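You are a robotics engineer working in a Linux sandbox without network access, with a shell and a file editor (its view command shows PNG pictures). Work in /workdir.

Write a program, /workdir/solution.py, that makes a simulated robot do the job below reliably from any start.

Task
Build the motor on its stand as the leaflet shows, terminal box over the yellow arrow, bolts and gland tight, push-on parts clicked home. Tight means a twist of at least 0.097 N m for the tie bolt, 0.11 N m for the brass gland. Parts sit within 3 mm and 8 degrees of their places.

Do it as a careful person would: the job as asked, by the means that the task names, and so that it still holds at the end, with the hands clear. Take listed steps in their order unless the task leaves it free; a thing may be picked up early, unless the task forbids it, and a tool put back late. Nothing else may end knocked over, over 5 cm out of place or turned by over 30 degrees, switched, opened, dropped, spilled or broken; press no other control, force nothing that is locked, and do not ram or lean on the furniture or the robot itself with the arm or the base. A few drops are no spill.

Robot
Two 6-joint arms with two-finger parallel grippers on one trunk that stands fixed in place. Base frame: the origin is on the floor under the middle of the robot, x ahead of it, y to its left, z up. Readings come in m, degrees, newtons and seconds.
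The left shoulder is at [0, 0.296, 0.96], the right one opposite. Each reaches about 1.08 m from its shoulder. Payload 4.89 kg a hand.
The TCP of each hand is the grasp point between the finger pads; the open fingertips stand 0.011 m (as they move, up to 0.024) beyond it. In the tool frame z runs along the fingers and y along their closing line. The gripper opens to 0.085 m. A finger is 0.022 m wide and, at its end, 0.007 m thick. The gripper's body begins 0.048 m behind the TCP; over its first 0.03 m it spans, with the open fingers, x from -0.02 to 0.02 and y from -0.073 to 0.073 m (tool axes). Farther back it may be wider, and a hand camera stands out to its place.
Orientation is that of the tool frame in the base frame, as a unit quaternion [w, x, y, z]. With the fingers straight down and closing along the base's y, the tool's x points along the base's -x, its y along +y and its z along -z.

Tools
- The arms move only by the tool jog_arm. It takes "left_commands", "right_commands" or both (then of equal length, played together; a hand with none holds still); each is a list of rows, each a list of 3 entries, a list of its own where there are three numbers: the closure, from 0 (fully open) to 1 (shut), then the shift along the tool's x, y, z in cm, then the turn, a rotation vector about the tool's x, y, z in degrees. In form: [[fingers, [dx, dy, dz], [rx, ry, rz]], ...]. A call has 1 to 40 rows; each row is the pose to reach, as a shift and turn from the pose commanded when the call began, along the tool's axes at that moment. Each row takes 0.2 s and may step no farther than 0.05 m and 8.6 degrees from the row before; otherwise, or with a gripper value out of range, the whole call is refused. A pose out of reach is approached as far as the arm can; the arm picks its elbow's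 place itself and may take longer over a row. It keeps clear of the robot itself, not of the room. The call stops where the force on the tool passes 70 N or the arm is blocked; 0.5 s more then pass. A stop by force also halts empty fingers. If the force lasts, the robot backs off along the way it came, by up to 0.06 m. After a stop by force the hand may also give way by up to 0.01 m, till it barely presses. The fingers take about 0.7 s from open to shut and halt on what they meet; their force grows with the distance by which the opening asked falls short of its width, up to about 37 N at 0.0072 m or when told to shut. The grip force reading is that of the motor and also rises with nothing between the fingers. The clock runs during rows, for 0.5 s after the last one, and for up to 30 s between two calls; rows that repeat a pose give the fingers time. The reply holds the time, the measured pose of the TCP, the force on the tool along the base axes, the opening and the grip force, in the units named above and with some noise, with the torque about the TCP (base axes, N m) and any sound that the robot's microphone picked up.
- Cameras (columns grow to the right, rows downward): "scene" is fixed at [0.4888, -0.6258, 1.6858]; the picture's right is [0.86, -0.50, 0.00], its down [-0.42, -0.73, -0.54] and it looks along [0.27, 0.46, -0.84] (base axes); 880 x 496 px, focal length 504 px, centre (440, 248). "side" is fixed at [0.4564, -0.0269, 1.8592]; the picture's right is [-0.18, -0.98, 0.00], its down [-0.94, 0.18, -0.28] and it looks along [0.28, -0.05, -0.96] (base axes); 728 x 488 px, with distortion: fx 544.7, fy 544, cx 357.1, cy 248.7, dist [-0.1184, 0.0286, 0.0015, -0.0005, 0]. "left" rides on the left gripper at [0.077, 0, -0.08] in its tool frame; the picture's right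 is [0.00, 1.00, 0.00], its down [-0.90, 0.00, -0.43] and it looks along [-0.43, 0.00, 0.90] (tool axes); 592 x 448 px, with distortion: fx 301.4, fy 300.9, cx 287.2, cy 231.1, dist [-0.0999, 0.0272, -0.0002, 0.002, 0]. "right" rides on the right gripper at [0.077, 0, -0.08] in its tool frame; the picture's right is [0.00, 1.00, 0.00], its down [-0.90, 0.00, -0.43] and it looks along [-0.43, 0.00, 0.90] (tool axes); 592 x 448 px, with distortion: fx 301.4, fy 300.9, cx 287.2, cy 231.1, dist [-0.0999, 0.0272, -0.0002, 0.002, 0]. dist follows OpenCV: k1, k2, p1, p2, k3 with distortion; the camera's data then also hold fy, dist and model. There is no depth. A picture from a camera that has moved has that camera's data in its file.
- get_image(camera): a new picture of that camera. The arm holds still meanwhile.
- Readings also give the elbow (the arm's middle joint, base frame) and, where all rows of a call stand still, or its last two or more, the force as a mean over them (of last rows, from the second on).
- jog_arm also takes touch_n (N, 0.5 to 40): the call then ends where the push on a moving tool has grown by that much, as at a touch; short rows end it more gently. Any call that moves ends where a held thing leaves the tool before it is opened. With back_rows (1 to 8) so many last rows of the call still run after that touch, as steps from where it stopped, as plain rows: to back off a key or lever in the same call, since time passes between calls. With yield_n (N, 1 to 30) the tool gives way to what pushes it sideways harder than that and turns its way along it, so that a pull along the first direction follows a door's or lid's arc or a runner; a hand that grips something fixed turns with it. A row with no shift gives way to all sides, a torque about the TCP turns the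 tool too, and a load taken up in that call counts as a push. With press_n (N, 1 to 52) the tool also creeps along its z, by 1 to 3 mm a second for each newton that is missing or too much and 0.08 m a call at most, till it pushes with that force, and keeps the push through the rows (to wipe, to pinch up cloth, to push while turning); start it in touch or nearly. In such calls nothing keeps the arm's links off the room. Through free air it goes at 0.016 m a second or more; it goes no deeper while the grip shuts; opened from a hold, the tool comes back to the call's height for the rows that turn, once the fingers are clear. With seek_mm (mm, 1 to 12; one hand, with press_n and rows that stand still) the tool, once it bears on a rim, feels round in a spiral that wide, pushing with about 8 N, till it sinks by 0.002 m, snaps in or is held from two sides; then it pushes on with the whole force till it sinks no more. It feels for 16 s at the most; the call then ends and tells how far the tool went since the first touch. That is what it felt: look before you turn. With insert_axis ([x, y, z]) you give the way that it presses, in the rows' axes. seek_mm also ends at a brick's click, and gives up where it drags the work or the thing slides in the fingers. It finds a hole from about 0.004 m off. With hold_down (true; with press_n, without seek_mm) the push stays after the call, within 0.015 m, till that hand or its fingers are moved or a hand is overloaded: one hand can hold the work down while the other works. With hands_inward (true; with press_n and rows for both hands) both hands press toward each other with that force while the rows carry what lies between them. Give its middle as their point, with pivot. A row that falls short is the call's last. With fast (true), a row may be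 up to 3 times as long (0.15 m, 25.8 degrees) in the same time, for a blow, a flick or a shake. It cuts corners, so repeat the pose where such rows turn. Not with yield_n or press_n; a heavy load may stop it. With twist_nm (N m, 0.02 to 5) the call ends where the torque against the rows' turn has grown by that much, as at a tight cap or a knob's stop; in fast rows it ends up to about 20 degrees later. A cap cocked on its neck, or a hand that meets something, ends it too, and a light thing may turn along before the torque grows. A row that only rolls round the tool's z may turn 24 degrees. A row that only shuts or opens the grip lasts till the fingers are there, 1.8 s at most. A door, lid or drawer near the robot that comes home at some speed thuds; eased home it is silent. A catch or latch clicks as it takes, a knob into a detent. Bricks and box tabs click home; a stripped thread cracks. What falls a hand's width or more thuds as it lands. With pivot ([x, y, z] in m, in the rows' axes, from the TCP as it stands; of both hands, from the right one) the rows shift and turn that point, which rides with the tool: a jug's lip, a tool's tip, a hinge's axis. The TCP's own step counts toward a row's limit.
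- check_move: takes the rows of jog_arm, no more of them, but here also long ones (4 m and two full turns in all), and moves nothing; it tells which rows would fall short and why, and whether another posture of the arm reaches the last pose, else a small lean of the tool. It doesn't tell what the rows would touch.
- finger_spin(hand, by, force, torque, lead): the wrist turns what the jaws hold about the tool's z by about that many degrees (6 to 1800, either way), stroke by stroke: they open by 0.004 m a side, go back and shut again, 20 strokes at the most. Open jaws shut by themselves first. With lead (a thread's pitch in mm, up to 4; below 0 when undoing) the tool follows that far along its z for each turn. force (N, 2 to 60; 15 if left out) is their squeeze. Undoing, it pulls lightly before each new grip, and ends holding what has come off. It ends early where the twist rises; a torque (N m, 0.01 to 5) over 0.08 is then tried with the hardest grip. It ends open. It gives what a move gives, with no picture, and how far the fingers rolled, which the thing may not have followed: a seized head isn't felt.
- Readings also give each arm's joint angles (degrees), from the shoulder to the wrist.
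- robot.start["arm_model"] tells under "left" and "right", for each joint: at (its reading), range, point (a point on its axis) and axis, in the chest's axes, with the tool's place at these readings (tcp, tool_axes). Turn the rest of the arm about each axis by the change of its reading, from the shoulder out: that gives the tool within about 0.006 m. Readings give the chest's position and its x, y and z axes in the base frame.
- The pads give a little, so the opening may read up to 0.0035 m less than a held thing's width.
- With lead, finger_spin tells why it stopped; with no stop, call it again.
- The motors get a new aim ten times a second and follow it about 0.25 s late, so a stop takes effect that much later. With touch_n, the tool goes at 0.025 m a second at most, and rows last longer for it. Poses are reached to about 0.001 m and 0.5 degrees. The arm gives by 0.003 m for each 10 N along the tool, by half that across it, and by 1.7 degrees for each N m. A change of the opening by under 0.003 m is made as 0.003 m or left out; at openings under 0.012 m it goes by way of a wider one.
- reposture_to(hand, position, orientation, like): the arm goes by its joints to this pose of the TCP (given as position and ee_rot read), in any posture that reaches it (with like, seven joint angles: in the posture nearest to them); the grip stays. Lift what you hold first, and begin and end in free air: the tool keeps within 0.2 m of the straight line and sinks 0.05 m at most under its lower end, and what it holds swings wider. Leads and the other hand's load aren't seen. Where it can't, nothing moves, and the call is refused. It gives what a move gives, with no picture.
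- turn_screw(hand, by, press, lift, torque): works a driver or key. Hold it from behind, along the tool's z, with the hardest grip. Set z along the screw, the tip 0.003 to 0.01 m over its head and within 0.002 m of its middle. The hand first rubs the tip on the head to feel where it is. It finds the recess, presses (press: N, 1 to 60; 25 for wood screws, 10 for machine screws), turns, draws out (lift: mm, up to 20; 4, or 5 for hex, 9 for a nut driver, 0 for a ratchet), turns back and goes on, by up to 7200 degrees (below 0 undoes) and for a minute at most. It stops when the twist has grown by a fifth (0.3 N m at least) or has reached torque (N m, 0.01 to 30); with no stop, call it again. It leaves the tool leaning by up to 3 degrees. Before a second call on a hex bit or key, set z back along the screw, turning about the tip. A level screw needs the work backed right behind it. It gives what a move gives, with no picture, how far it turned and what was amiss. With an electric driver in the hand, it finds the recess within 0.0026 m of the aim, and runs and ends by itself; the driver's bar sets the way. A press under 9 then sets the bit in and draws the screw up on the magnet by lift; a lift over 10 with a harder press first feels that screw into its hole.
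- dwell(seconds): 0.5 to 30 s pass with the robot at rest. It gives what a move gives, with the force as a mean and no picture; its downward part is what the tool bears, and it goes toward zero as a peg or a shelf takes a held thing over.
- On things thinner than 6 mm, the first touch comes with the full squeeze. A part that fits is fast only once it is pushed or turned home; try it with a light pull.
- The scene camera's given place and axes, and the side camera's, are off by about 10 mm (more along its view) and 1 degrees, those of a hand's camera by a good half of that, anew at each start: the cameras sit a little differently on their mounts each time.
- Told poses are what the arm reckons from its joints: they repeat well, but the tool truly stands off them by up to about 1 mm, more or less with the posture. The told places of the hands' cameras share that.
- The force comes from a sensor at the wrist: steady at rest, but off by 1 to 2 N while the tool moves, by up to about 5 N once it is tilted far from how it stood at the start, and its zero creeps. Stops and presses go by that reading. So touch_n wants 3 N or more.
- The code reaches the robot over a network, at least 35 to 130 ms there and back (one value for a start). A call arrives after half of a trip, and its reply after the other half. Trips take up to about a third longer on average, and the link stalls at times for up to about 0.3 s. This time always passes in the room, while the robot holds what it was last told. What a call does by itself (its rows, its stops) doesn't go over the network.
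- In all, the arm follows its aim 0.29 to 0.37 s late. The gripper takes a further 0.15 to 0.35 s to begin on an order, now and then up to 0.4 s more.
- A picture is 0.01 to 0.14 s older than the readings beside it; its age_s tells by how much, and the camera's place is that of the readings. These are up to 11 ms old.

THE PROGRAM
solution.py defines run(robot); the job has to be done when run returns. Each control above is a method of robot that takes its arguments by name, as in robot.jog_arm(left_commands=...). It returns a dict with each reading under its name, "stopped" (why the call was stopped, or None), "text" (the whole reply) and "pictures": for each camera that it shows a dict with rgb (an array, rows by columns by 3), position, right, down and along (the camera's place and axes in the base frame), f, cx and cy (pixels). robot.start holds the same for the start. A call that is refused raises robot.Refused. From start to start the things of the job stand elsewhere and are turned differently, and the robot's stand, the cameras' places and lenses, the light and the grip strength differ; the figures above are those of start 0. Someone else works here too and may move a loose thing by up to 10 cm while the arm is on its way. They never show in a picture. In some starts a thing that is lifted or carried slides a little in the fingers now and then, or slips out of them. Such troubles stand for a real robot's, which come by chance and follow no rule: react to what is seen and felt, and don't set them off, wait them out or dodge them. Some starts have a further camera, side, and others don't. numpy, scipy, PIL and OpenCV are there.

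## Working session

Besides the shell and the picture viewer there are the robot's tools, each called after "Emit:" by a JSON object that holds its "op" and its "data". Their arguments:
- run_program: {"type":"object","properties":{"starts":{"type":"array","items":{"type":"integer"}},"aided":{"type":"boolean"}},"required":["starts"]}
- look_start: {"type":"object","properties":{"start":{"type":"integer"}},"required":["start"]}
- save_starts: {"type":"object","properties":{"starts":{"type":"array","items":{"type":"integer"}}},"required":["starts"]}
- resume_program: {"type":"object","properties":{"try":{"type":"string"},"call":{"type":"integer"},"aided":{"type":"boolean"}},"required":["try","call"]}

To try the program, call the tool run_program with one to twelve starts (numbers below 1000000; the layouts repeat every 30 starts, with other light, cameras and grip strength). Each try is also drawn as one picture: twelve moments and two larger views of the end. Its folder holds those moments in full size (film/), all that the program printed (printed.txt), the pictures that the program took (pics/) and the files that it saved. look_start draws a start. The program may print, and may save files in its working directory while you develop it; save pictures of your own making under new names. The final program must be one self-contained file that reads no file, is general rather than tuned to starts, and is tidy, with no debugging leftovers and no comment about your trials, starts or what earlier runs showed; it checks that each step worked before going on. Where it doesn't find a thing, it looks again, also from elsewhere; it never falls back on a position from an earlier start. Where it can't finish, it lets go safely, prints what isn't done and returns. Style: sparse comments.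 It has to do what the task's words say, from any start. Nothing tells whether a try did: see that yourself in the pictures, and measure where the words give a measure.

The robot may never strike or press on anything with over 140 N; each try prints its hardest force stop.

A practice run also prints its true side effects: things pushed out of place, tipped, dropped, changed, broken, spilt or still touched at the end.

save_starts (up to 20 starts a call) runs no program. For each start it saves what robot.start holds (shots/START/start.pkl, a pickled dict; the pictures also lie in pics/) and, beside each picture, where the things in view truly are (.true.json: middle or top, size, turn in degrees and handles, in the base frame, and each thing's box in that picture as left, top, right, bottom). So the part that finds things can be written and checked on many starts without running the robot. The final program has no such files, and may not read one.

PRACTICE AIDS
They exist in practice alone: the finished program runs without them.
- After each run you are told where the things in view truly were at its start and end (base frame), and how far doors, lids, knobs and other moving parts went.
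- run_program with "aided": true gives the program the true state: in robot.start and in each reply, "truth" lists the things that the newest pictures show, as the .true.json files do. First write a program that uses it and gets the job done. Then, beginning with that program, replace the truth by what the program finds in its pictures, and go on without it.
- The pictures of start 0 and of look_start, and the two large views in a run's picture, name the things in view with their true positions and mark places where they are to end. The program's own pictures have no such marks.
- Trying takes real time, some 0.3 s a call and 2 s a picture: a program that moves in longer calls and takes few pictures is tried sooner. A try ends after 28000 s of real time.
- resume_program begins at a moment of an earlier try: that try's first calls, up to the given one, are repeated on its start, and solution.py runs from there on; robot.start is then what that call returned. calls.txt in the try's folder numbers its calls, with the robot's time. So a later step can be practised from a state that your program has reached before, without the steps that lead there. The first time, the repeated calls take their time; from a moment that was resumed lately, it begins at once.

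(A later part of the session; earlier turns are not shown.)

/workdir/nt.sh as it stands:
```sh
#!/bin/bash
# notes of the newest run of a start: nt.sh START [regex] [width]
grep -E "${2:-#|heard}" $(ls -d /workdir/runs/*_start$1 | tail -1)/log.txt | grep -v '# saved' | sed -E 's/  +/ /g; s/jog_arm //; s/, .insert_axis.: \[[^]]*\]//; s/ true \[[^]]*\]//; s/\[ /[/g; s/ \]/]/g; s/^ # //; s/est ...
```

Emit:
{"op": "run_program", "data": {"starts": [159,164,166,168,170,171,172,173], "aided": true}}

```text
start 159: the program ran to its end; ended at 2465 s after 1069 calls; force stops 0; side effects: fm capacitor on the floor; picture: runs/029_start159/film.png
truly, at the start (base frame, m): motor flange middle [0.734, 0.299, 0.735], turned -150.0 degrees; stator frame middle [0.912, 0.304, 0.765], turned 6.0 degrees; rear shield middle [0.669, 0.531, 0.738], turned -126.0 degrees; small rotor middle [0.911, 0.135, 0.813], turned 100.0 degrees; sealed bearing middle [0.682, -0.06, 0.752], turned -87.0 degrees; sealed bearing middle [0.685, -0.12, 0.752], turned -87.0 degrees; preload washer middle [0.688, -0.18, 0.749], turned -87.0 degrees; shaft seal middle [0.691, -0.235, 0.751], turned -87.0 degrees; motor capacitor middle [0.962, 0.031, 0.753], turned -58.0 degrees; terminal block middle [0.659, 0.079, 0.742], turned -21.0 degrees; tie bolt middle [0.871, -0.13, 0.784], turned -87.0 degrees; tie bolt middle [0.873, -0.178, 0.784], turned -87.0 degrees; tie bolt middle [0.876, -0.226, 0.784], turned -87.0 degrees; tie bolt middle [0.878, -0.274, 0.784], turned -87.0 degrees; brass gland middle [0.955, -0.232, 0.735], turned 5.0 degrees; terminal box lid middle [0.737, 0.004, 0.741], turned 55.0 degrees
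truly, at the end (base frame, m): motor flange middle [0.82, 0.1, 0.77], turned -180.0 degrees; stator frame middle [0.798, 0.119, 0.808], turned -90.0 degrees; rear shield middle [0.82, 0.1, 0.856], turned -180.0 degrees; small rotor middle [0.82, 0.1, 0.825], turned 103.0 degrees; sealed bearing middle [0.82, 0.1, 0.778], turned -82.0 degrees; sealed bearing middle [0.82, 0.1, 0.853], turned -48.0 degrees; preload washer middle [0.82, 0.1, 0.86], turned -54.0 degrees; shaft seal middle [0.82, 0.1, 0.873], turned -66.0 degrees; motor capacitor middle [0.723, 0.501, 0.015], turned 45.0 degrees; terminal block middle [0.74, 0.1, 0.811], turned -89.0 degrees; tie bolt middle [0.856, 0.065, 0.825], turned -27.0 degrees; tie bolt middle [0.785, 0.135, 0.825], turned -57.0 degrees; tie bolt middle [0.807, 0.269, 0.73], turned 175.0 degrees; tie bolt middle [0.785, 0.064, 0.825], turned 21.0 degrees; brass gland middle [0.74, 0.058, 0.832], turned 151.0 degrees; terminal box lid middle [0.739, 0.099, 0.828], turned -75.0 degrees
GAVE UP capacitor
GAVE UP collar
The motor is built.

start 164: the program ran to its end; ended at 1819 s after 807 calls; force stops 0; side effects: fm bearing1 on the floor; picture: runs/029_start164/film.png
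truly, at the start (base frame, m): motor flange middle [0.788, 0.313, 0.735], turned -92.0 degrees; stator frame middle [0.993, 0.344, 0.765], turned 174.0 degrees; rear shield middle [0.759, 0.497, 0.738], turned 151.0 degrees; small rotor middle [0.769, -0.031, 0.757], turned -167.0 degrees; sealed bearing middle [0.706, -0.012, 0.752], turned -85.0 degrees; sealed bearing middle [0.711, -0.072, 0.752], turned -85.0 degrees; preload washer middle [0.716, -0.132, 0.749], turned -85.0 degrees; shaft seal middle [0.72, -0.187, 0.751], turned -85.0 degrees; motor capacitor middle [1.008, 0.001, 0.753], turned -31.0 degrees; terminal block middle [1.054, 0.069, 0.742], turned 146.0 degrees; tie bolt middle [0.897, -0.076, 0.784], turned -85.0 degrees; tie bolt middle [0.901, -0.124, 0.784], turned -85.0 degrees; tie bolt middle [0.905, -0.172, 0.784], turned -85.0 degrees; tie bolt middle [0.909, -0.22, 0.784], turned -85.0 degrees; brass gland middle [0.81, -0.184, 0.745], turned -116.0 degrees; terminal box lid middle [0.719, 0.103, 0.736], turned -69.0 degrees
truly, at the end (base frame, m): motor flange middle [0.87, 0.15, 0.77], turned -90.0 degrees; stator frame middle [0.848, 0.169, 0.808], turned -90.0 degrees; rear shield middle [0.837, 0.379, 0.738], turned -24.0 degrees; small rotor middle [0.87, 0.15, 0.825], turned 154.0 degrees; sealed bearing middle [0.87, 0.15, 0.778], turned -68.0 degrees; sealed bearing middle [-1.743, 1.062, 0.016], turned 10.0 degrees; preload washer middle [0.87, 0.149, 0.85], turned -12.0 degrees; shaft seal middle [0.72, -0.188, 0.751], turned -85.0 degrees; motor capacitor middle [1.008, 0.001, 0.753], turned -31.0 degrees; terminal block middle [0.865, 0.429, 0.742], turned 154.0 degrees; tie bolt middle [0.897, -0.078, 0.784],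 turned -85.0 degrees; tie bolt middle [0.901, -0.126, 0.784], turned -85.0 degrees; tie bolt middle [0.905, -0.173, 0.784], turned -85.0 degrees; tie bolt middle [0.908, -0.221, 0.784], turned -85.0 degrees; brass gland middle [0.81, -0.185, 0.745], turned -116.0 degrees; terminal box lid middle [0.719, 0.103, 0.736], turned -69.0 degrees
GAVE UP second bearing
GAVE UP washer
Stopped, as the fingers did not close on the shield. Not done: shield, first bolt, second bolt, third bolt, fourth bolt, capacitor, block, gland, lid, seal, fan, collar, cowl.

start 166: the program ran to its end; ended at 749 s after 339 calls; force stops 0; side effects: none; picture: runs/029_start166/film.png
truly, at the start (base frame, m): motor flange middle [0.714, 0.311, 0.735], turned -79.0 degrees; stator frame middle [0.935, 0.304, 0.765], turned 6.0 degrees; rear shield middle [0.72, 0.489, 0.738], turned -140.0 degrees; small rotor middle [0.701, 0.123, 0.813], turned -158.0 degrees; sealed bearing middle [0.653, -0.094, 0.752], turned -90.0 degrees; sealed bearing middle [0.654, -0.154, 0.752], turned -90.0 degrees; preload washer middle [0.654, -0.214, 0.749], turned -90.0 degrees; shaft seal middle [0.655, -0.269, 0.751], turned -90.0 degrees; motor capacitor middle [1.022, 0.048, 0.753], turned -59.0 degrees; terminal block middle [0.8, -0.07, 0.752], turned 177.0 degrees; tie bolt middle [0.839, -0.173, 0.784], turned -90.0 degrees; tie bolt middle [0.839, -0.221, 0.784], turned -90.0 degrees; tie bolt middle [0.84, -0.269, 0.784], turned -90.0 degrees; tie bolt middle [0.84, -0.317, 0.784], turned -90.0 degrees; brass gland middle [0.785, -0.279, 0.745], turned 56.0 degrees; terminal box lid middle [0.881, -0.089, 0.742], turned -179.0 degrees
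truly, at the end (base frame, m): motor flange middle [0.82, 0.1, 0.77], turned -90.0 degrees; stator frame middle [0.885, 0.126, 0.807], turned -69.0 degrees; rear shield middle [0.72, 0.489, 0.738], turned -140.0 degrees; small rotor middle [0.924, -0.185, 0.747], turned -149.0 degrees; sealed bearing middle [0.82, 0.1, 0.778], turned -76.0 degrees; sealed bearing middle [0.654, -0.154, 0.752], turned -90.0 degrees; preload washer middle [0.654, -0.214, 0.749], turned -90.0 degrees; shaft seal middle [0.655, -0.269, 0.751], turned -90.0 degrees; motor capacitor middle [1.022, 0.048, 0.753], turned -59.0 degrees; terminal block middle [0.8, -0.07, 0.752], turned 177.0 degrees; tie bolt middle [0.839, -0.173, 0.784], turned -90.0 degrees; tie bolt middle [0.839, -0.221, 0.784], turned -90.0 degrees; tie bolt middle [0.84, -0.269, 0.784], turned -90.0 degrees; tie bolt middle [0.84, -0.317, 0.784], turned -90.0 degrees; brass gland middle [0.785, -0.279, 0.745], turned 56.0 degrees; terminal box lid middle [0.912, -0.094, 0.736], turned 144.0 degrees
Stopped, as the stator is not to be found. Not done: stator, rotor, second bearing, washer, shield, first bolt, second bolt, third bolt, fourth bolt, capacitor, block, gland, lid, seal, fan, collar, cowl.

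start 168: the program ran to its end; ended at 3331 s after 1550 calls; force stops 0; side effects: fm fan on the floor; fm bolt1 on the floor; picture: runs/029_start168/film.png
truly, at the start (base frame, m): motor flange middle [0.963, 0.207, 0.735], turned 140.0 degrees; stator frame middle [0.847, 0.471, 0.765], turned 90.0 degrees; rear shield middle [0.684, 0.585, 0.738], turned -127.0 degrees; small rotor middle [0.834, -0.269, 0.813], turned -165.0 degrees; sealed bearing middle [0.685, 0.04, 0.752], turned -90.0 degrees; sealed bearing middle [0.685, -0.02, 0.752], turned -90.0 degrees; preload washer middle [0.685, -0.08, 0.749], turned -90.0 degrees; shaft seal middle [0.685, -0.135, 0.751], turned -90.0 degrees; motor capacitor middle [0.65, -0.249, 0.753], turned -20.0 degrees; terminal block middle [0.647, 0.259, 0.742], turned -131.0 degrees; tie bolt middle [0.87, -0.04, 0.784], turned -90.0 degrees; tie bolt middle [0.87, -0.088, 0.784], turned -90.0 degrees; tie bolt middle [0.87, -0.136, 0.784], turned -90.0 degrees; tie bolt middle [0.87, -0.184, 0.784], turned -90.0 degrees; brass gland middle [0.647, 0.1, 0.735], turned -61.0 degrees; terminal box lid middle [0.756, -0.236, 0.743], turned 109.0 degrees
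truly, at the end (base frame, m): motor flange middle [0.82, 0.2, 0.77], turned 90.0 degrees; stator frame middle [0.798, 0.219, 0.808], turned -90.0 degrees; rear shield middle [0.82, 0.2, 0.856], turned 180.0 degrees; sealed bearing middle [0.82, 0.2, 0.778], turned 6.0 degrees; sealed bearing middle [0.821, 0.2, 0.853], turned -53.0 degrees; preload washer middle [0.822, 0.2, 0.86], turned -53.0 degrees; shaft seal middle [0.714, -0.081, 0.739], turned -83.0 degrees; motor capacitor middle [0.82, 0.274, 0.804], turned -65.0 degrees; terminal block middle [0.739, 0.2, 0.811], turned -90.0 degrees; tie bolt middle [0.855, 0.165, 0.825], turned -29.0 degrees; tie bolt middle [0.434, 0.301, 0.005], turned 97.0 degrees; tie bolt middle [0.855, 0.235, 0.825], turned -150.0 degrees; tie bolt middle [0.825, -0.049, 0.74], turned -12.0 degrees; brass gland middle [0.739, 0.158, 0.832], turned 150.0 degrees; terminal box lid middle [0.739, 0.2, 0.823], turned -90.0 degrees; small motor fan middle [-5.036, 0.503, 0.013], turned -101.0 degrees
GAVE UP second bolt
GAVE UP fourth bolt
GAVE UP seal
GAVE UP fan
GAVE UP cowl
The motor is built.

start 170: the program ran to its end; ended at 420 s after 176 calls; force stops 0; side effects: none; picture: runs/029_start170/film.png
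truly, at the start (base frame, m): motor flange middle [0.698, 0.207, 0.735], turned 166.0 degrees; stator frame middle [0.87, 0.307, 0.765], turned 95.0 degrees; rear shield middle [0.691, 0.425, 0.738], turned -133.0 degrees; small rotor middle [0.944, -0.059, 0.813], turned 33.0 degrees; sealed bearing middle [0.665, -0.106, 0.752], turned -88.0 degrees; sealed bearing middle [0.667, -0.166, 0.752], turned -88.0 degrees; preload washer middle [0.67, -0.226, 0.749], turned -88.0 degrees; shaft seal middle [0.672, -0.281, 0.751], turned -88.0 degrees; motor capacitor middle [0.683, -0.45, 0.753], turned 111.0 degrees; terminal block middle [0.941, -0.373, 0.742], turned 9.0 degrees; tie bolt middle [0.853, -0.179, 0.784], turned -88.0 degrees; tie bolt middle [0.855, -0.227, 0.784], turned -88.0 degrees; tie bolt middle [0.857, -0.275, 0.784], turned -88.0 degrees; tie bolt middle [0.859, -0.323, 0.784], turned -88.0 degrees; brass gland middle [0.756, -0.233, 0.745], turned 29.0 degrees; terminal box lid middle [1.015, -0.157, 0.736], turned 116.0 degrees
truly, at the end (base frame, m): motor flange middle [0.82, 0.05, 0.77], turned -180.0 degrees; stator frame middle [0.797, 0.069, 0.808], turned -90.0 degrees; rear shield middle [0.691, 0.425, 0.738], turned -133.0 degrees; small rotor middle [1.092, 0.108, 0.747], turned -176.0 degrees; sealed bearing middle [0.82, 0.05, 0.781], turned -73.0 degrees; sealed bearing middle [0.667, -0.166, 0.752], turned -88.0 degrees; preload washer middle [0.67, -0.226, 0.749], turned -88.0 degrees; shaft seal middle [0.672, -0.281, 0.751], turned -88.0 degrees; motor capacitor middle [0.683, -0.45, 0.753], turned 111.0 degrees; terminal block middle [0.941, -0.373, 0.742], turned 9.0 degrees; tie bolt middle [0.853, -0.179, 0.784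], turned -88.0 degrees; tie bolt middle [0.855, -0.227, 0.784], turned -88.0 degrees; tie bolt middle [0.857, -0.275, 0.784], turned -88.0 degrees; tie bolt middle [0.859, -0.323, 0.784], turned -88.0 degrees; brass gland middle [0.756, -0.233, 0.745], turned 29.0 degrees; terminal box lid middle [1.015, -0.157, 0.736], turned 116.0 degrees
Stopped, as there is no way to move the rotor. Not done: rotor, second bearing, washer, shield, first bolt, second bolt, third bolt, fourth bolt, capacitor, block, gland, lid, seal, fan, collar, cowl.

start 171: the program ran to its end; ended at 2193 s after 1003 calls; force stops 0; side effects: none; picture: runs/029_start171/film.png
truly, at the start (base frame, m): motor flange middle [0.704, 0.143, 0.735], turned 112.0 degrees; stator frame middle [0.901, 0.202, 0.765], turned 13.0 degrees; rear shield middle [0.677, 0.309, 0.738], turned 79.0 degrees; small rotor middle [0.78, -0.122, 0.813], turned 3.0 degrees; sealed bearing middle [0.666, -0.183, 0.752], turned -89.0 degrees; sealed bearing middle [0.667, -0.243, 0.752], turned -89.0 degrees; preload washer middle [0.668, -0.303, 0.749], turned -89.0 degrees; shaft seal middle [0.669, -0.358, 0.751], turned -89.0 degrees; motor capacitor middle [0.614, -0.034, 0.753], turned 79.0 degrees; terminal block middle [0.957, -0.163, 0.742], turned -165.0 degrees; tie bolt middle [0.853, -0.26, 0.784], turned -89.0 degrees; tie bolt middle [0.854, -0.308, 0.784], turned -89.0 degrees; tie bolt middle [0.854, -0.356, 0.784], turned -89.0 degrees; tie bolt middle [0.855, -0.404, 0.784], turned -89.0 degrees; brass gland middle [0.954, -0.238, 0.735], turned -43.0 degrees; terminal box lid middle [0.954, -0.013, 0.736], turned 36.0 degrees
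truly, at the end (base frame, m): motor flange middle [0.82, 0.0, 0.77], turned 90.0 degrees; stator frame middle [0.797, 0.019, 0.808], turned -90.0 degrees; rear shield middle [0.82, 0.0, 0.856], turned -180.0 degrees; small rotor middle [0.819, 0.0, 0.825], turned 18.0 degrees; sealed bearing middle [0.819, 0.0, 0.778], turned -83.0 degrees; sealed bearing middle [0.82, 0.0, 0.853], turned -66.0 degrees; preload washer middle [0.819, 0.0, 0.86], turned -89.0 degrees; shaft seal middle [0.675, -0.343, 0.745], turned -94.0 degrees; motor capacitor middle [0.819, 0.074, 0.804], turned 16.0 degrees; terminal block middle [0.739, -0.001, 0.811], turned -90.0 degrees; tie bolt middle [0.843, -0.537, 0.73], turned 131.0 degrees; tie bolt middle [0.784, 0.035, 0.825], turned -96.0 degrees; tie bolt middle [0.855, 0.035, 0.825], turned -30.0 degrees; tie bolt middle [0.784, -0.035, 0.825], turned -31.0 degrees; brass gland middle [0.739, -0.042, 0.832], turned 150.0 degrees; terminal box lid middle [0.739, 0.0, 0.823], turned 90.0 degrees
GAVE UP first bolt
GAVE UP seal
GAVE UP collar
The motor is built.

start 172: the program ran to its end; ended at 433 s after 190 calls; force stops 0; side effects: none; picture: runs/029_start172/film.png
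truly, at the start (base frame, m): motor flange middle [0.721, 0.395, 0.735], turned 168.0 degrees; stator frame middle [0.958, 0.339, 0.765], turned -20.0 degrees; rear shield middle [0.717, 0.645, 0.738], turned -109.0 degrees; small rotor middle [0.683, 0.117, 0.747], turned -143.0 degrees; sealed bearing middle [0.684, 0.039, 0.752], turned -91.0 degrees; sealed bearing middle [0.685, -0.02, 0.752], turned -90.0 degrees; preload washer middle [0.685, -0.08, 0.749], turned -90.0 degrees; shaft seal middle [0.685, -0.135, 0.751], turned -90.0 degrees; motor capacitor middle [0.818, -0.098, 0.763], turned -118.0 degrees; terminal block middle [0.618, -0.141, 0.742], turned -112.0 degrees; tie bolt middle [0.87, -0.04, 0.784], turned -90.0 degrees; tie bolt middle [0.87, -0.088, 0.784], turned -90.0 degrees; tie bolt middle [0.87, -0.136, 0.784], turned -90.0 degrees; tie bolt middle [0.87, -0.184, 0.784], turned -90.0 degrees; brass gland middle [0.614, -0.254, 0.735], turned -150.0 degrees; terminal box lid middle [0.734, 0.248, 0.743], turned 154.0 degrees
truly, at the end (base frame, m): motor flange middle [0.82, 0.199, 0.77], turned 180.0 degrees; stator frame middle [0.798, 0.218, 0.808], turned -90.0 degrees; rear shield middle [0.717, 0.645, 0.738], turned -109.0 degrees; small rotor middle [1.031, 0.057, 0.747], turned -58.0 degrees; sealed bearing middle [0.82, 0.199, 0.778], turned -77.0 degrees; sealed bearing middle [0.685, -0.02, 0.752], turned -90.0 degrees; preload washer middle [0.685, -0.08, 0.749], turned -90.0 degrees; shaft seal middle [0.685, -0.135, 0.751], turned -90.0 degrees; motor capacitor middle [0.818, -0.098, 0.763], turned -118.0 degrees; terminal block middle [0.618, -0.141, 0.742], turned -112.0 degrees; tie bolt middle [0.87, -0.04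, 0.784], turned -90.0 degrees; tie bolt middle [0.87, -0.088, 0.784], turned -90.0 degrees; tie bolt middle [0.87, -0.136, 0.784], turned -90.0 degrees; tie bolt middle [0.87, -0.184, 0.784], turned -90.0 degrees; brass gland middle [0.614, -0.254, 0.735], turned -150.0 degrees; terminal box lid middle [0.843, 0.427, 0.736], turned -180.0 degrees
Stopped, as there is no way to move the rotor. Not done: rotor, second bearing, washer, shield, first bolt, second bolt, third bolt, fourth bolt, capacitor, block, gland, lid, seal, fan, collar, cowl.

start 173: the program ran to its end; ended at 2585 s after 1170 calls; force stops 0; side effects: fm capacitor on the floor; fm lid on the floor; picture: runs/029_start173/film.png
truly, at the start (base frame, m): motor flange middle [0.71, 0.274, 0.735], turned -36.0 degrees; stator frame middle [0.97, 0.263, 0.765], turned -173.0 degrees; rear shield middle [0.682, 0.513, 0.738], turned 43.0 degrees; small rotor middle [0.805, -0.383, 0.813], turned -103.0 degrees; sealed bearing middle [0.701, -0.053, 0.752], turned -89.0 degrees; sealed bearing middle [0.702, -0.113, 0.752], turned -89.0 degrees; preload washer middle [0.703, -0.173, 0.749], turned -89.0 degrees; shaft seal middle [0.703, -0.228, 0.751], turned -89.0 degrees; motor capacitor middle [0.853, 0.173, 0.763], turned 72.0 degrees; terminal block middle [0.996, -0.049, 0.742], turned 129.0 degrees; tie bolt middle [0.887, -0.131, 0.784], turned -89.0 degrees; tie bolt middle [0.888, -0.179, 0.784], turned -89.0 degrees; tie bolt middle [0.888, -0.227, 0.784], turned -89.0 degrees; tie bolt middle [0.889, -0.275, 0.784], turned -89.0 degrees; brass gland middle [0.919, -0.347, 0.735], turned -105.0 degrees; terminal box lid middle [0.659, 0.023, 0.736], turned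 91.0 degrees
truly, at the end (base frame, m): motor flange middle [0.82, 0.1, 0.77], turned -90.0 degrees; stator frame middle [0.798, 0.119, 0.808], turned -90.0 degrees; rear shield middle [0.821, 0.1, 0.856], turned 0.0 degrees; small rotor middle [0.821, 0.1, 0.825], turned -72.0 degrees; sealed bearing middle [0.82, 0.1, 0.778], turned -74.0 degrees; sealed bearing middle [0.821, 0.1, 0.853], turned -108.0 degrees; preload washer middle [0.658, 0.212, 0.727], turned -94.0 degrees; shaft seal middle [0.821, 0.1, 0.873], turned -171.0 degrees; motor capacitor middle [0.28, 0.115, 0.015], turned 92.0 degrees; terminal block middle [0.739, 0.101, 0.811], turned 90.0 degrees; tie bolt middle [0.855, 0.065, 0.825], turned -29.0 degrees; tie bolt middle [0.785, 0.136, 0.825], turned -151.0 degrees; tie bolt middle [0.856, 0.135, 0.825], turned -90.0 degrees; tie bolt middle [0.785, 0.065, 0.825], turned 12.0 degrees; brass gland middle [0.739, 0.059, 0.832], turned 151.0 degrees; terminal box lid middle [0.583, 0.164, 0.018], turned 23.0 degrees
GAVE UP washer
GAVE UP capacitor
GAVE UP lid
The motor is built.
```

```bash
cd /workdir; cat > tmp/dr.sh <<'E'
#!/bin/bash
# per drop: the troubles and finds that follow
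for n in "$@"; do echo "== $n"; ./nt.sh $n '# (DROP|search|GAVE|TROUBLE|DONE)' 260 | sed -E 's/array//g; s/pics [0-9,]+//; s/ yaw [^ ]*//' | awk '
/^DROP/{on=1; split($0,a,"]"); printf "\n%s]", a[1]; next}
/^DONE/{next}
!on{next}
/^search/{sub(/^search /,""); sub(/ e \[/," e["); printf " {%s}", substr($0,1,52); next}
/^TROUBLE/{ if ($0 !~ /slipped/) {sub(/^TROUBLE /,""); gsub(/the |there is /,""); printf " !%s", substr($0,1,34)} else printf " ~"; next}
/^GAVE/{printf " GAVEUP"}' | sed -E 's/(\{[^}]*\})( \{[^}]*\}){3,} (\{[^}]*\})/\1..\3/g' | cut -c1-420; echo; done
E
chmod +x tmp/dr.sh; tmp/dr.sh 159 164 166 168 170 171 172 173
```

```text
== 159

DROP flange from [735. 298.6 749.] ~ {flange 1.23  e[0.2 -0.8 -0.] tilt 0.0/0 [0. 20.]}
DROP bearing from [820. 98.9 804.6] ~
DROP rotor from [820.3 98.9 825.2] ~ ~ {second bearing 1.27  e[-0.2 -0.2 1.4] tilt 1.8/0 [10}
DROP second bearing from [736.9 -64. 735.] ~ {second bearing 1.27  e[0.1 -0. 1.3] tilt 1.7/0 [10. }
DROP washer from [821.2 100. 937.2] ~ !fingers did not close on shield  {shield 1.23  e[-0.3 -0.8 -0.2] tilt 0.0/0 [0. 26.]}
DROP second bolt from [787.4 134.5 879.8] ~
DROP third bolt from [875.5 -227. 800.7] ~ {third bolt 0.83  e[0.1 -0. -1.7] tilt 87.7/88 [-7. 1} !third bolt sits badly in fingers  {third bolt 0.91  e[0.3 -0.5 -0.9] tilt 88.3/88 [-7. }
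DROP fourth bolt from [878.2 -274.2 800.2] ~ {fourth bolt 0.81  e[-0.9 0.1 1.2] tilt 88.6/88 [3. 2}
DROP capacitor from [962.3 30.5 780.6] ~ {capacitor 0  NONE}..{capacitor 0  NONE} !capacitor is not to be found  {capacitor 0.41  e[18.2 -437.5 732.] tilt 96.0/90 [-7}..{capacitor 0.51  e[-41.2 -822. 751.6] tilt 67.6/90 [-} !capacitor is not to be found  {capacitor 0  NONE}..{capacitor 0  NONE} !capacitor is not to be found  GAVEUP
DROP collar from [820.8 99.9 938.4] ~ !collar did not click home  !collar did not click home  !collar did not click home  GAVEUP
DROP cowl from [919.6 516.3 749.9] ~ {cowl 1.17  no truth}

== 164

DROP second bearing from [872.4 149.9 919.9] ~ !left arm was stopped on its way: s {second bearing 0  NONE} {second bearing 0  NONE} {second bearing 0.87  e[0.7 -0.5 -1.3] tilt 39.1/146 } ~ {second bearing 0  NONE}..{second bearing 0  NONE} !second bearing is not to be found  GAVEUP
DROP washer from [871.9 149.5 919.8] ~ !washer is not in its place  !washer is not in its place  !washer is not in its place  GAVEUP
DROP shield from [760.5 496.6 749.2] ~ {shield 0  NONE}..{shield 0.87  e[-0.2 -0.2 7.4] tilt 1.2/180 [0. 26.]} !fingers did not close on shield  !fingers did not close on shield  !fingers did not close on shield 

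== 166

DROP rotor from [700.7 122.6 750.1] ~ {stator 1.12  e[-0.9 1.3 0.] tilt 0.0/0 [0. 80.]} {rotor 0  NONE} {rotor 0  NONE} {rotor 0.88  e[-0.9 0.1 2.2] tilt 84.9/90 [-8. 51.]}
DROP stator from [1003.7 406. 750.2] ~ {stator 0  NONE}..{stator 0  NONE} !stator is not to be found  {stator 0  NONE}..{stator 0  NONE} !stator is not to be found  {stator 0  NONE}..{stator 0  NONE} !stator is not to be found 

== 168

DROP flange from [964.3 206.1 750.6] ~ {flange 1.19  e[-0.2 -0.6 -0.] tilt 0.0/0 [0. 20.]}
DROP bearing from [685.1 38.9 771.6] ~ {bearing 1.29  e[-0.1 -1.5 0.1] tilt 5.9/0 [0. 10.]} !fingers did not close on stator  {stator 1.08  e[-0.9 -0.5 -0.] tilt 0.0/0 [0. 80.]}
DROP first bolt from [870.1 -40.5 735.] ~ {first bolt 0.9  e[0.6 0.5 0.5] tilt 0.6/0 [10. 109.]}
DROP second bolt from [845.1 200.4 926.7] ~ {second bolt 0.65  e[-45. -87.4 -86.6] tilt 79.5/0 [5}..{second bolt 0.73  e[14.5 26.4 -8.6] tilt 89.5/0 [10.} !second bolt is not to be found  {second bolt 0.68  e[-80. -88.9 -90.9] tilt 90.4/0 [5}..{second bolt 0.55  e[14.2 71.7 -10.9] tilt 87.2/0 [10} !second bolt is not to be found  {second bolt 0.55  e[-28.1 -88.1 -89.1] tilt 93.4/0 [}..{second bolt 0.66  e[14.5 24.8 -
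DROP fourth bolt from [870.4 -184. 799.8] ~ {fourth bolt 0.84  e[-0.9 1. 0.9] tilt 87.8/88 [3. 27} {fourth bolt 0.8  e[-1.2 0.2 2.1] tilt 89.4/88 [3. 27} !no way to move fourth bolt  {fourth bolt 0.79  e[-0.9 0.2 0.9] tilt 88.2/88 [3. 2} !no way to move fourth bolt  GAVEUP
DROP block from [809.7 197.8 926.4] ~ {block 0  NONE} {block 1.03  e[0.1 -0.8 0.2] tilt 55.4/55 [81. 118.]} !lid is not in its place  ~ {seal 1.35  e[-0.6 0.7 0.3] tilt 5.7/0 [10. 18.]} !fingers did not close on seal  !fingers did not close on seal  !fingers did not close on seal  GAVEUP
DROP fan from [983.3 -68.3 749.8] ~ {fan 0  NONE}..{fan 0  NONE} !fan is not to be found  {fan 0  NONE}..{fan 0  NONE} !fan is not to be found  {fan 0  NONE}..{fan 0  NONE} !fan is not to be found  GAVEUP
DROP collar from [829.3 -278.5 725.] ~ {collar 1.35  no truth}
DROP cowl from [891.4 198.5 947.9] ~ {cowl 0  NONE}..{cowl 0  NONE} !cowl is not to be found  {cowl 0  NONE}..{cowl 0  NONE} !cowl is not to be found  {cowl 0  NONE}..{cowl 0  NONE} !cowl is not to be found  GAVEUP

== 170

DROP bearing from [822. 50.6 787.] ~
DROP rotor from [945.2 -60.4 749.1] ~ {rotor 0.74  e[0.6 2. 3.2] tilt 89.7/90 [-6. 50.]} {rotor 0  NONE} {rotor 0.73  e[0.4 2.2 2.1] tilt 89.8/90 [-6. 50.]} !no way to move rotor  {rotor 0.79  e[3.8 1.9 0.2] tilt 91.6/90 [-6. 50.]} !no way to move rotor  {rotor 0.8  e[4.3 1.5 -0.6] tilt 92.8/90 [-6. 50.]} !no way to move rotor 

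== 171

DROP bearing from [820.6 -0.3 805.] ~
DROP rotor from [819.9 -0.7 826.4] ~
DROP second bearing from [821.3 -0.8 938.] ~
DROP shield from [864.9 -6.2 948.1] ~ {shield 1.18  e[0.7 -0.5 -0.2] tilt 0.0/0 [0. 26.]}
DROP first bolt from [852.3 -260.3 799.9] ~ {first bolt 0.89  e[0.2 -0.6 1.1] tilt 88.9/88 [-7. 1} !fingers did not close on first bol !fingers did not close on first bol {first bolt 0.96  e[-0.3 -0.9 1.2] tilt 88.6/88 [-7. } !no way to move first bolt  GAVEUP
DROP capacitor from [819.6 3.3 926.] ~ !block sits badly in fingers 
DROP block from [658.9 116.6 725.] ~ {block 1.26  e[0.1 -0.1 0.] tilt 0.2/0 [0. 34.]}
DROP seal from [672.5 -360. 768.2] ~ {seal 1.21  e[0.2 -0.6 -2.4] tilt 9.9/39 [8. 31.]} !fingers did not close on seal  !fingers did not close on seal  !fingers did not close on seal  GAVEUP
DROP fan from [820.1 -0.5 937.7] ~
DROP collar from [833. -12.6 948.8] ~ {collar 0  NONE}..{collar 0  NONE} !collar is not to be found  {collar 0  NONE}..{collar 0  NONE} !collar is not to be found  {collar 0  NONE} {collar 0  NONE} {collar 0.8  no truth} !no way to move collar  GAVEUP !fingers did not close on cowl  {cowl 1.12  no truth}

== 172

DROP bearing from [820.7 199.9 804.7] ~
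DROP rotor from [629.5 186.3 804.7] ~ {rotor 0.86  e[2.1 -0.3 -0.7] tilt 86.2/90 [-7. 51.]} !no way to move rotor  {rotor 0.87  e[-0.8 1.9 0.1] tilt 88.8/90 [-7. 51.]} !no way to move rotor  {rotor 0.87  e[-0.7 1. -0.9] tilt 89.2/90 [-7. 51.]} !no way to move rotor 

== 173

DROP stator from [818. 100.7 797.7] ~ !left arm was stopped on its way: s
DROP second bearing from [702.4 -113.4 771.3] ~ {second bearing 1.27  e[0.1 0.4 0.6] tilt 0.4/0 [10. } !washer sits badly in fingers  !fingers did not close on washer  !fingers did not close on washer  !fingers did not close on washer  GAVEUP
DROP fourth bolt from [785.2 64.8 879.7] ~
DROP capacitor from [643.9 127.8 766.] ~ {capacitor 0.69  e[590.7 31.4 734.8] tilt 88.3/90 [-7}..{capacitor 0  NONE} !capacitor is not to be found  {capacitor 0  NONE}..{capacitor 0  NONE} !capacitor is not to be found  {capacitor 0.67  e[590.9 31.5 734.4] tilt 88.0/90 [-7}..{capacitor 0  NONE} !capacitor is not to be found  GAVEUP !gland sits badly in fingers 
DROP gland from [859.3 -390. 760.] ~ {gland 0.91  e[-0.5 1. 0.1] tilt 90.7/90 [0. 20.]}
DROP lid from [810.9 99.2 926.9] ~ {lid 0.5  e[251.8 7.2 737.6] tilt 86.0/90 [-725. -689}..{lid 0  NONE} !lid is not to be found  {lid 0  NONE}..{lid 0  NONE} !lid is not to be found  {lid 0  NONE}..{lid 0  NONE} !lid is not to be found  GAVEUP
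DROP seal from [821.2 100.6 937.3] ~
DROP fan from [782.4 40. 948.9] ~ {fan 1.15  no truth}
DROP cowl from [820. 101.3 921.9] ~
```

```bash
cd /workdir; ls; wc -l src/*.py; cat build.sh; ls tries | tail -20
```

```text
__pycache__
build.sh
dev
lg.sh
nt.sh
pics
runs
shots
solution.py
src
src_old
start0
tmp
tr.sh
    94 src/00_head.py
   178 src/10_solids.py
    98 src/20_parts.py
   190 src/30_vision.py
    71 src/35_calib.py
   216 src/40_hand.py
   325 src/50_find.py
   178 src/60_plan.py
   153 src/70_cell.py
   192 src/75_carry.py
   214 src/80_job.py
  1909 total
#!/bin/bash
cd /workdir; cat src/*.py "$@" > solution.py; python -m py_compile solution.py && wc -l solution.pyls: cannot access 'tries': No such file or directory
```

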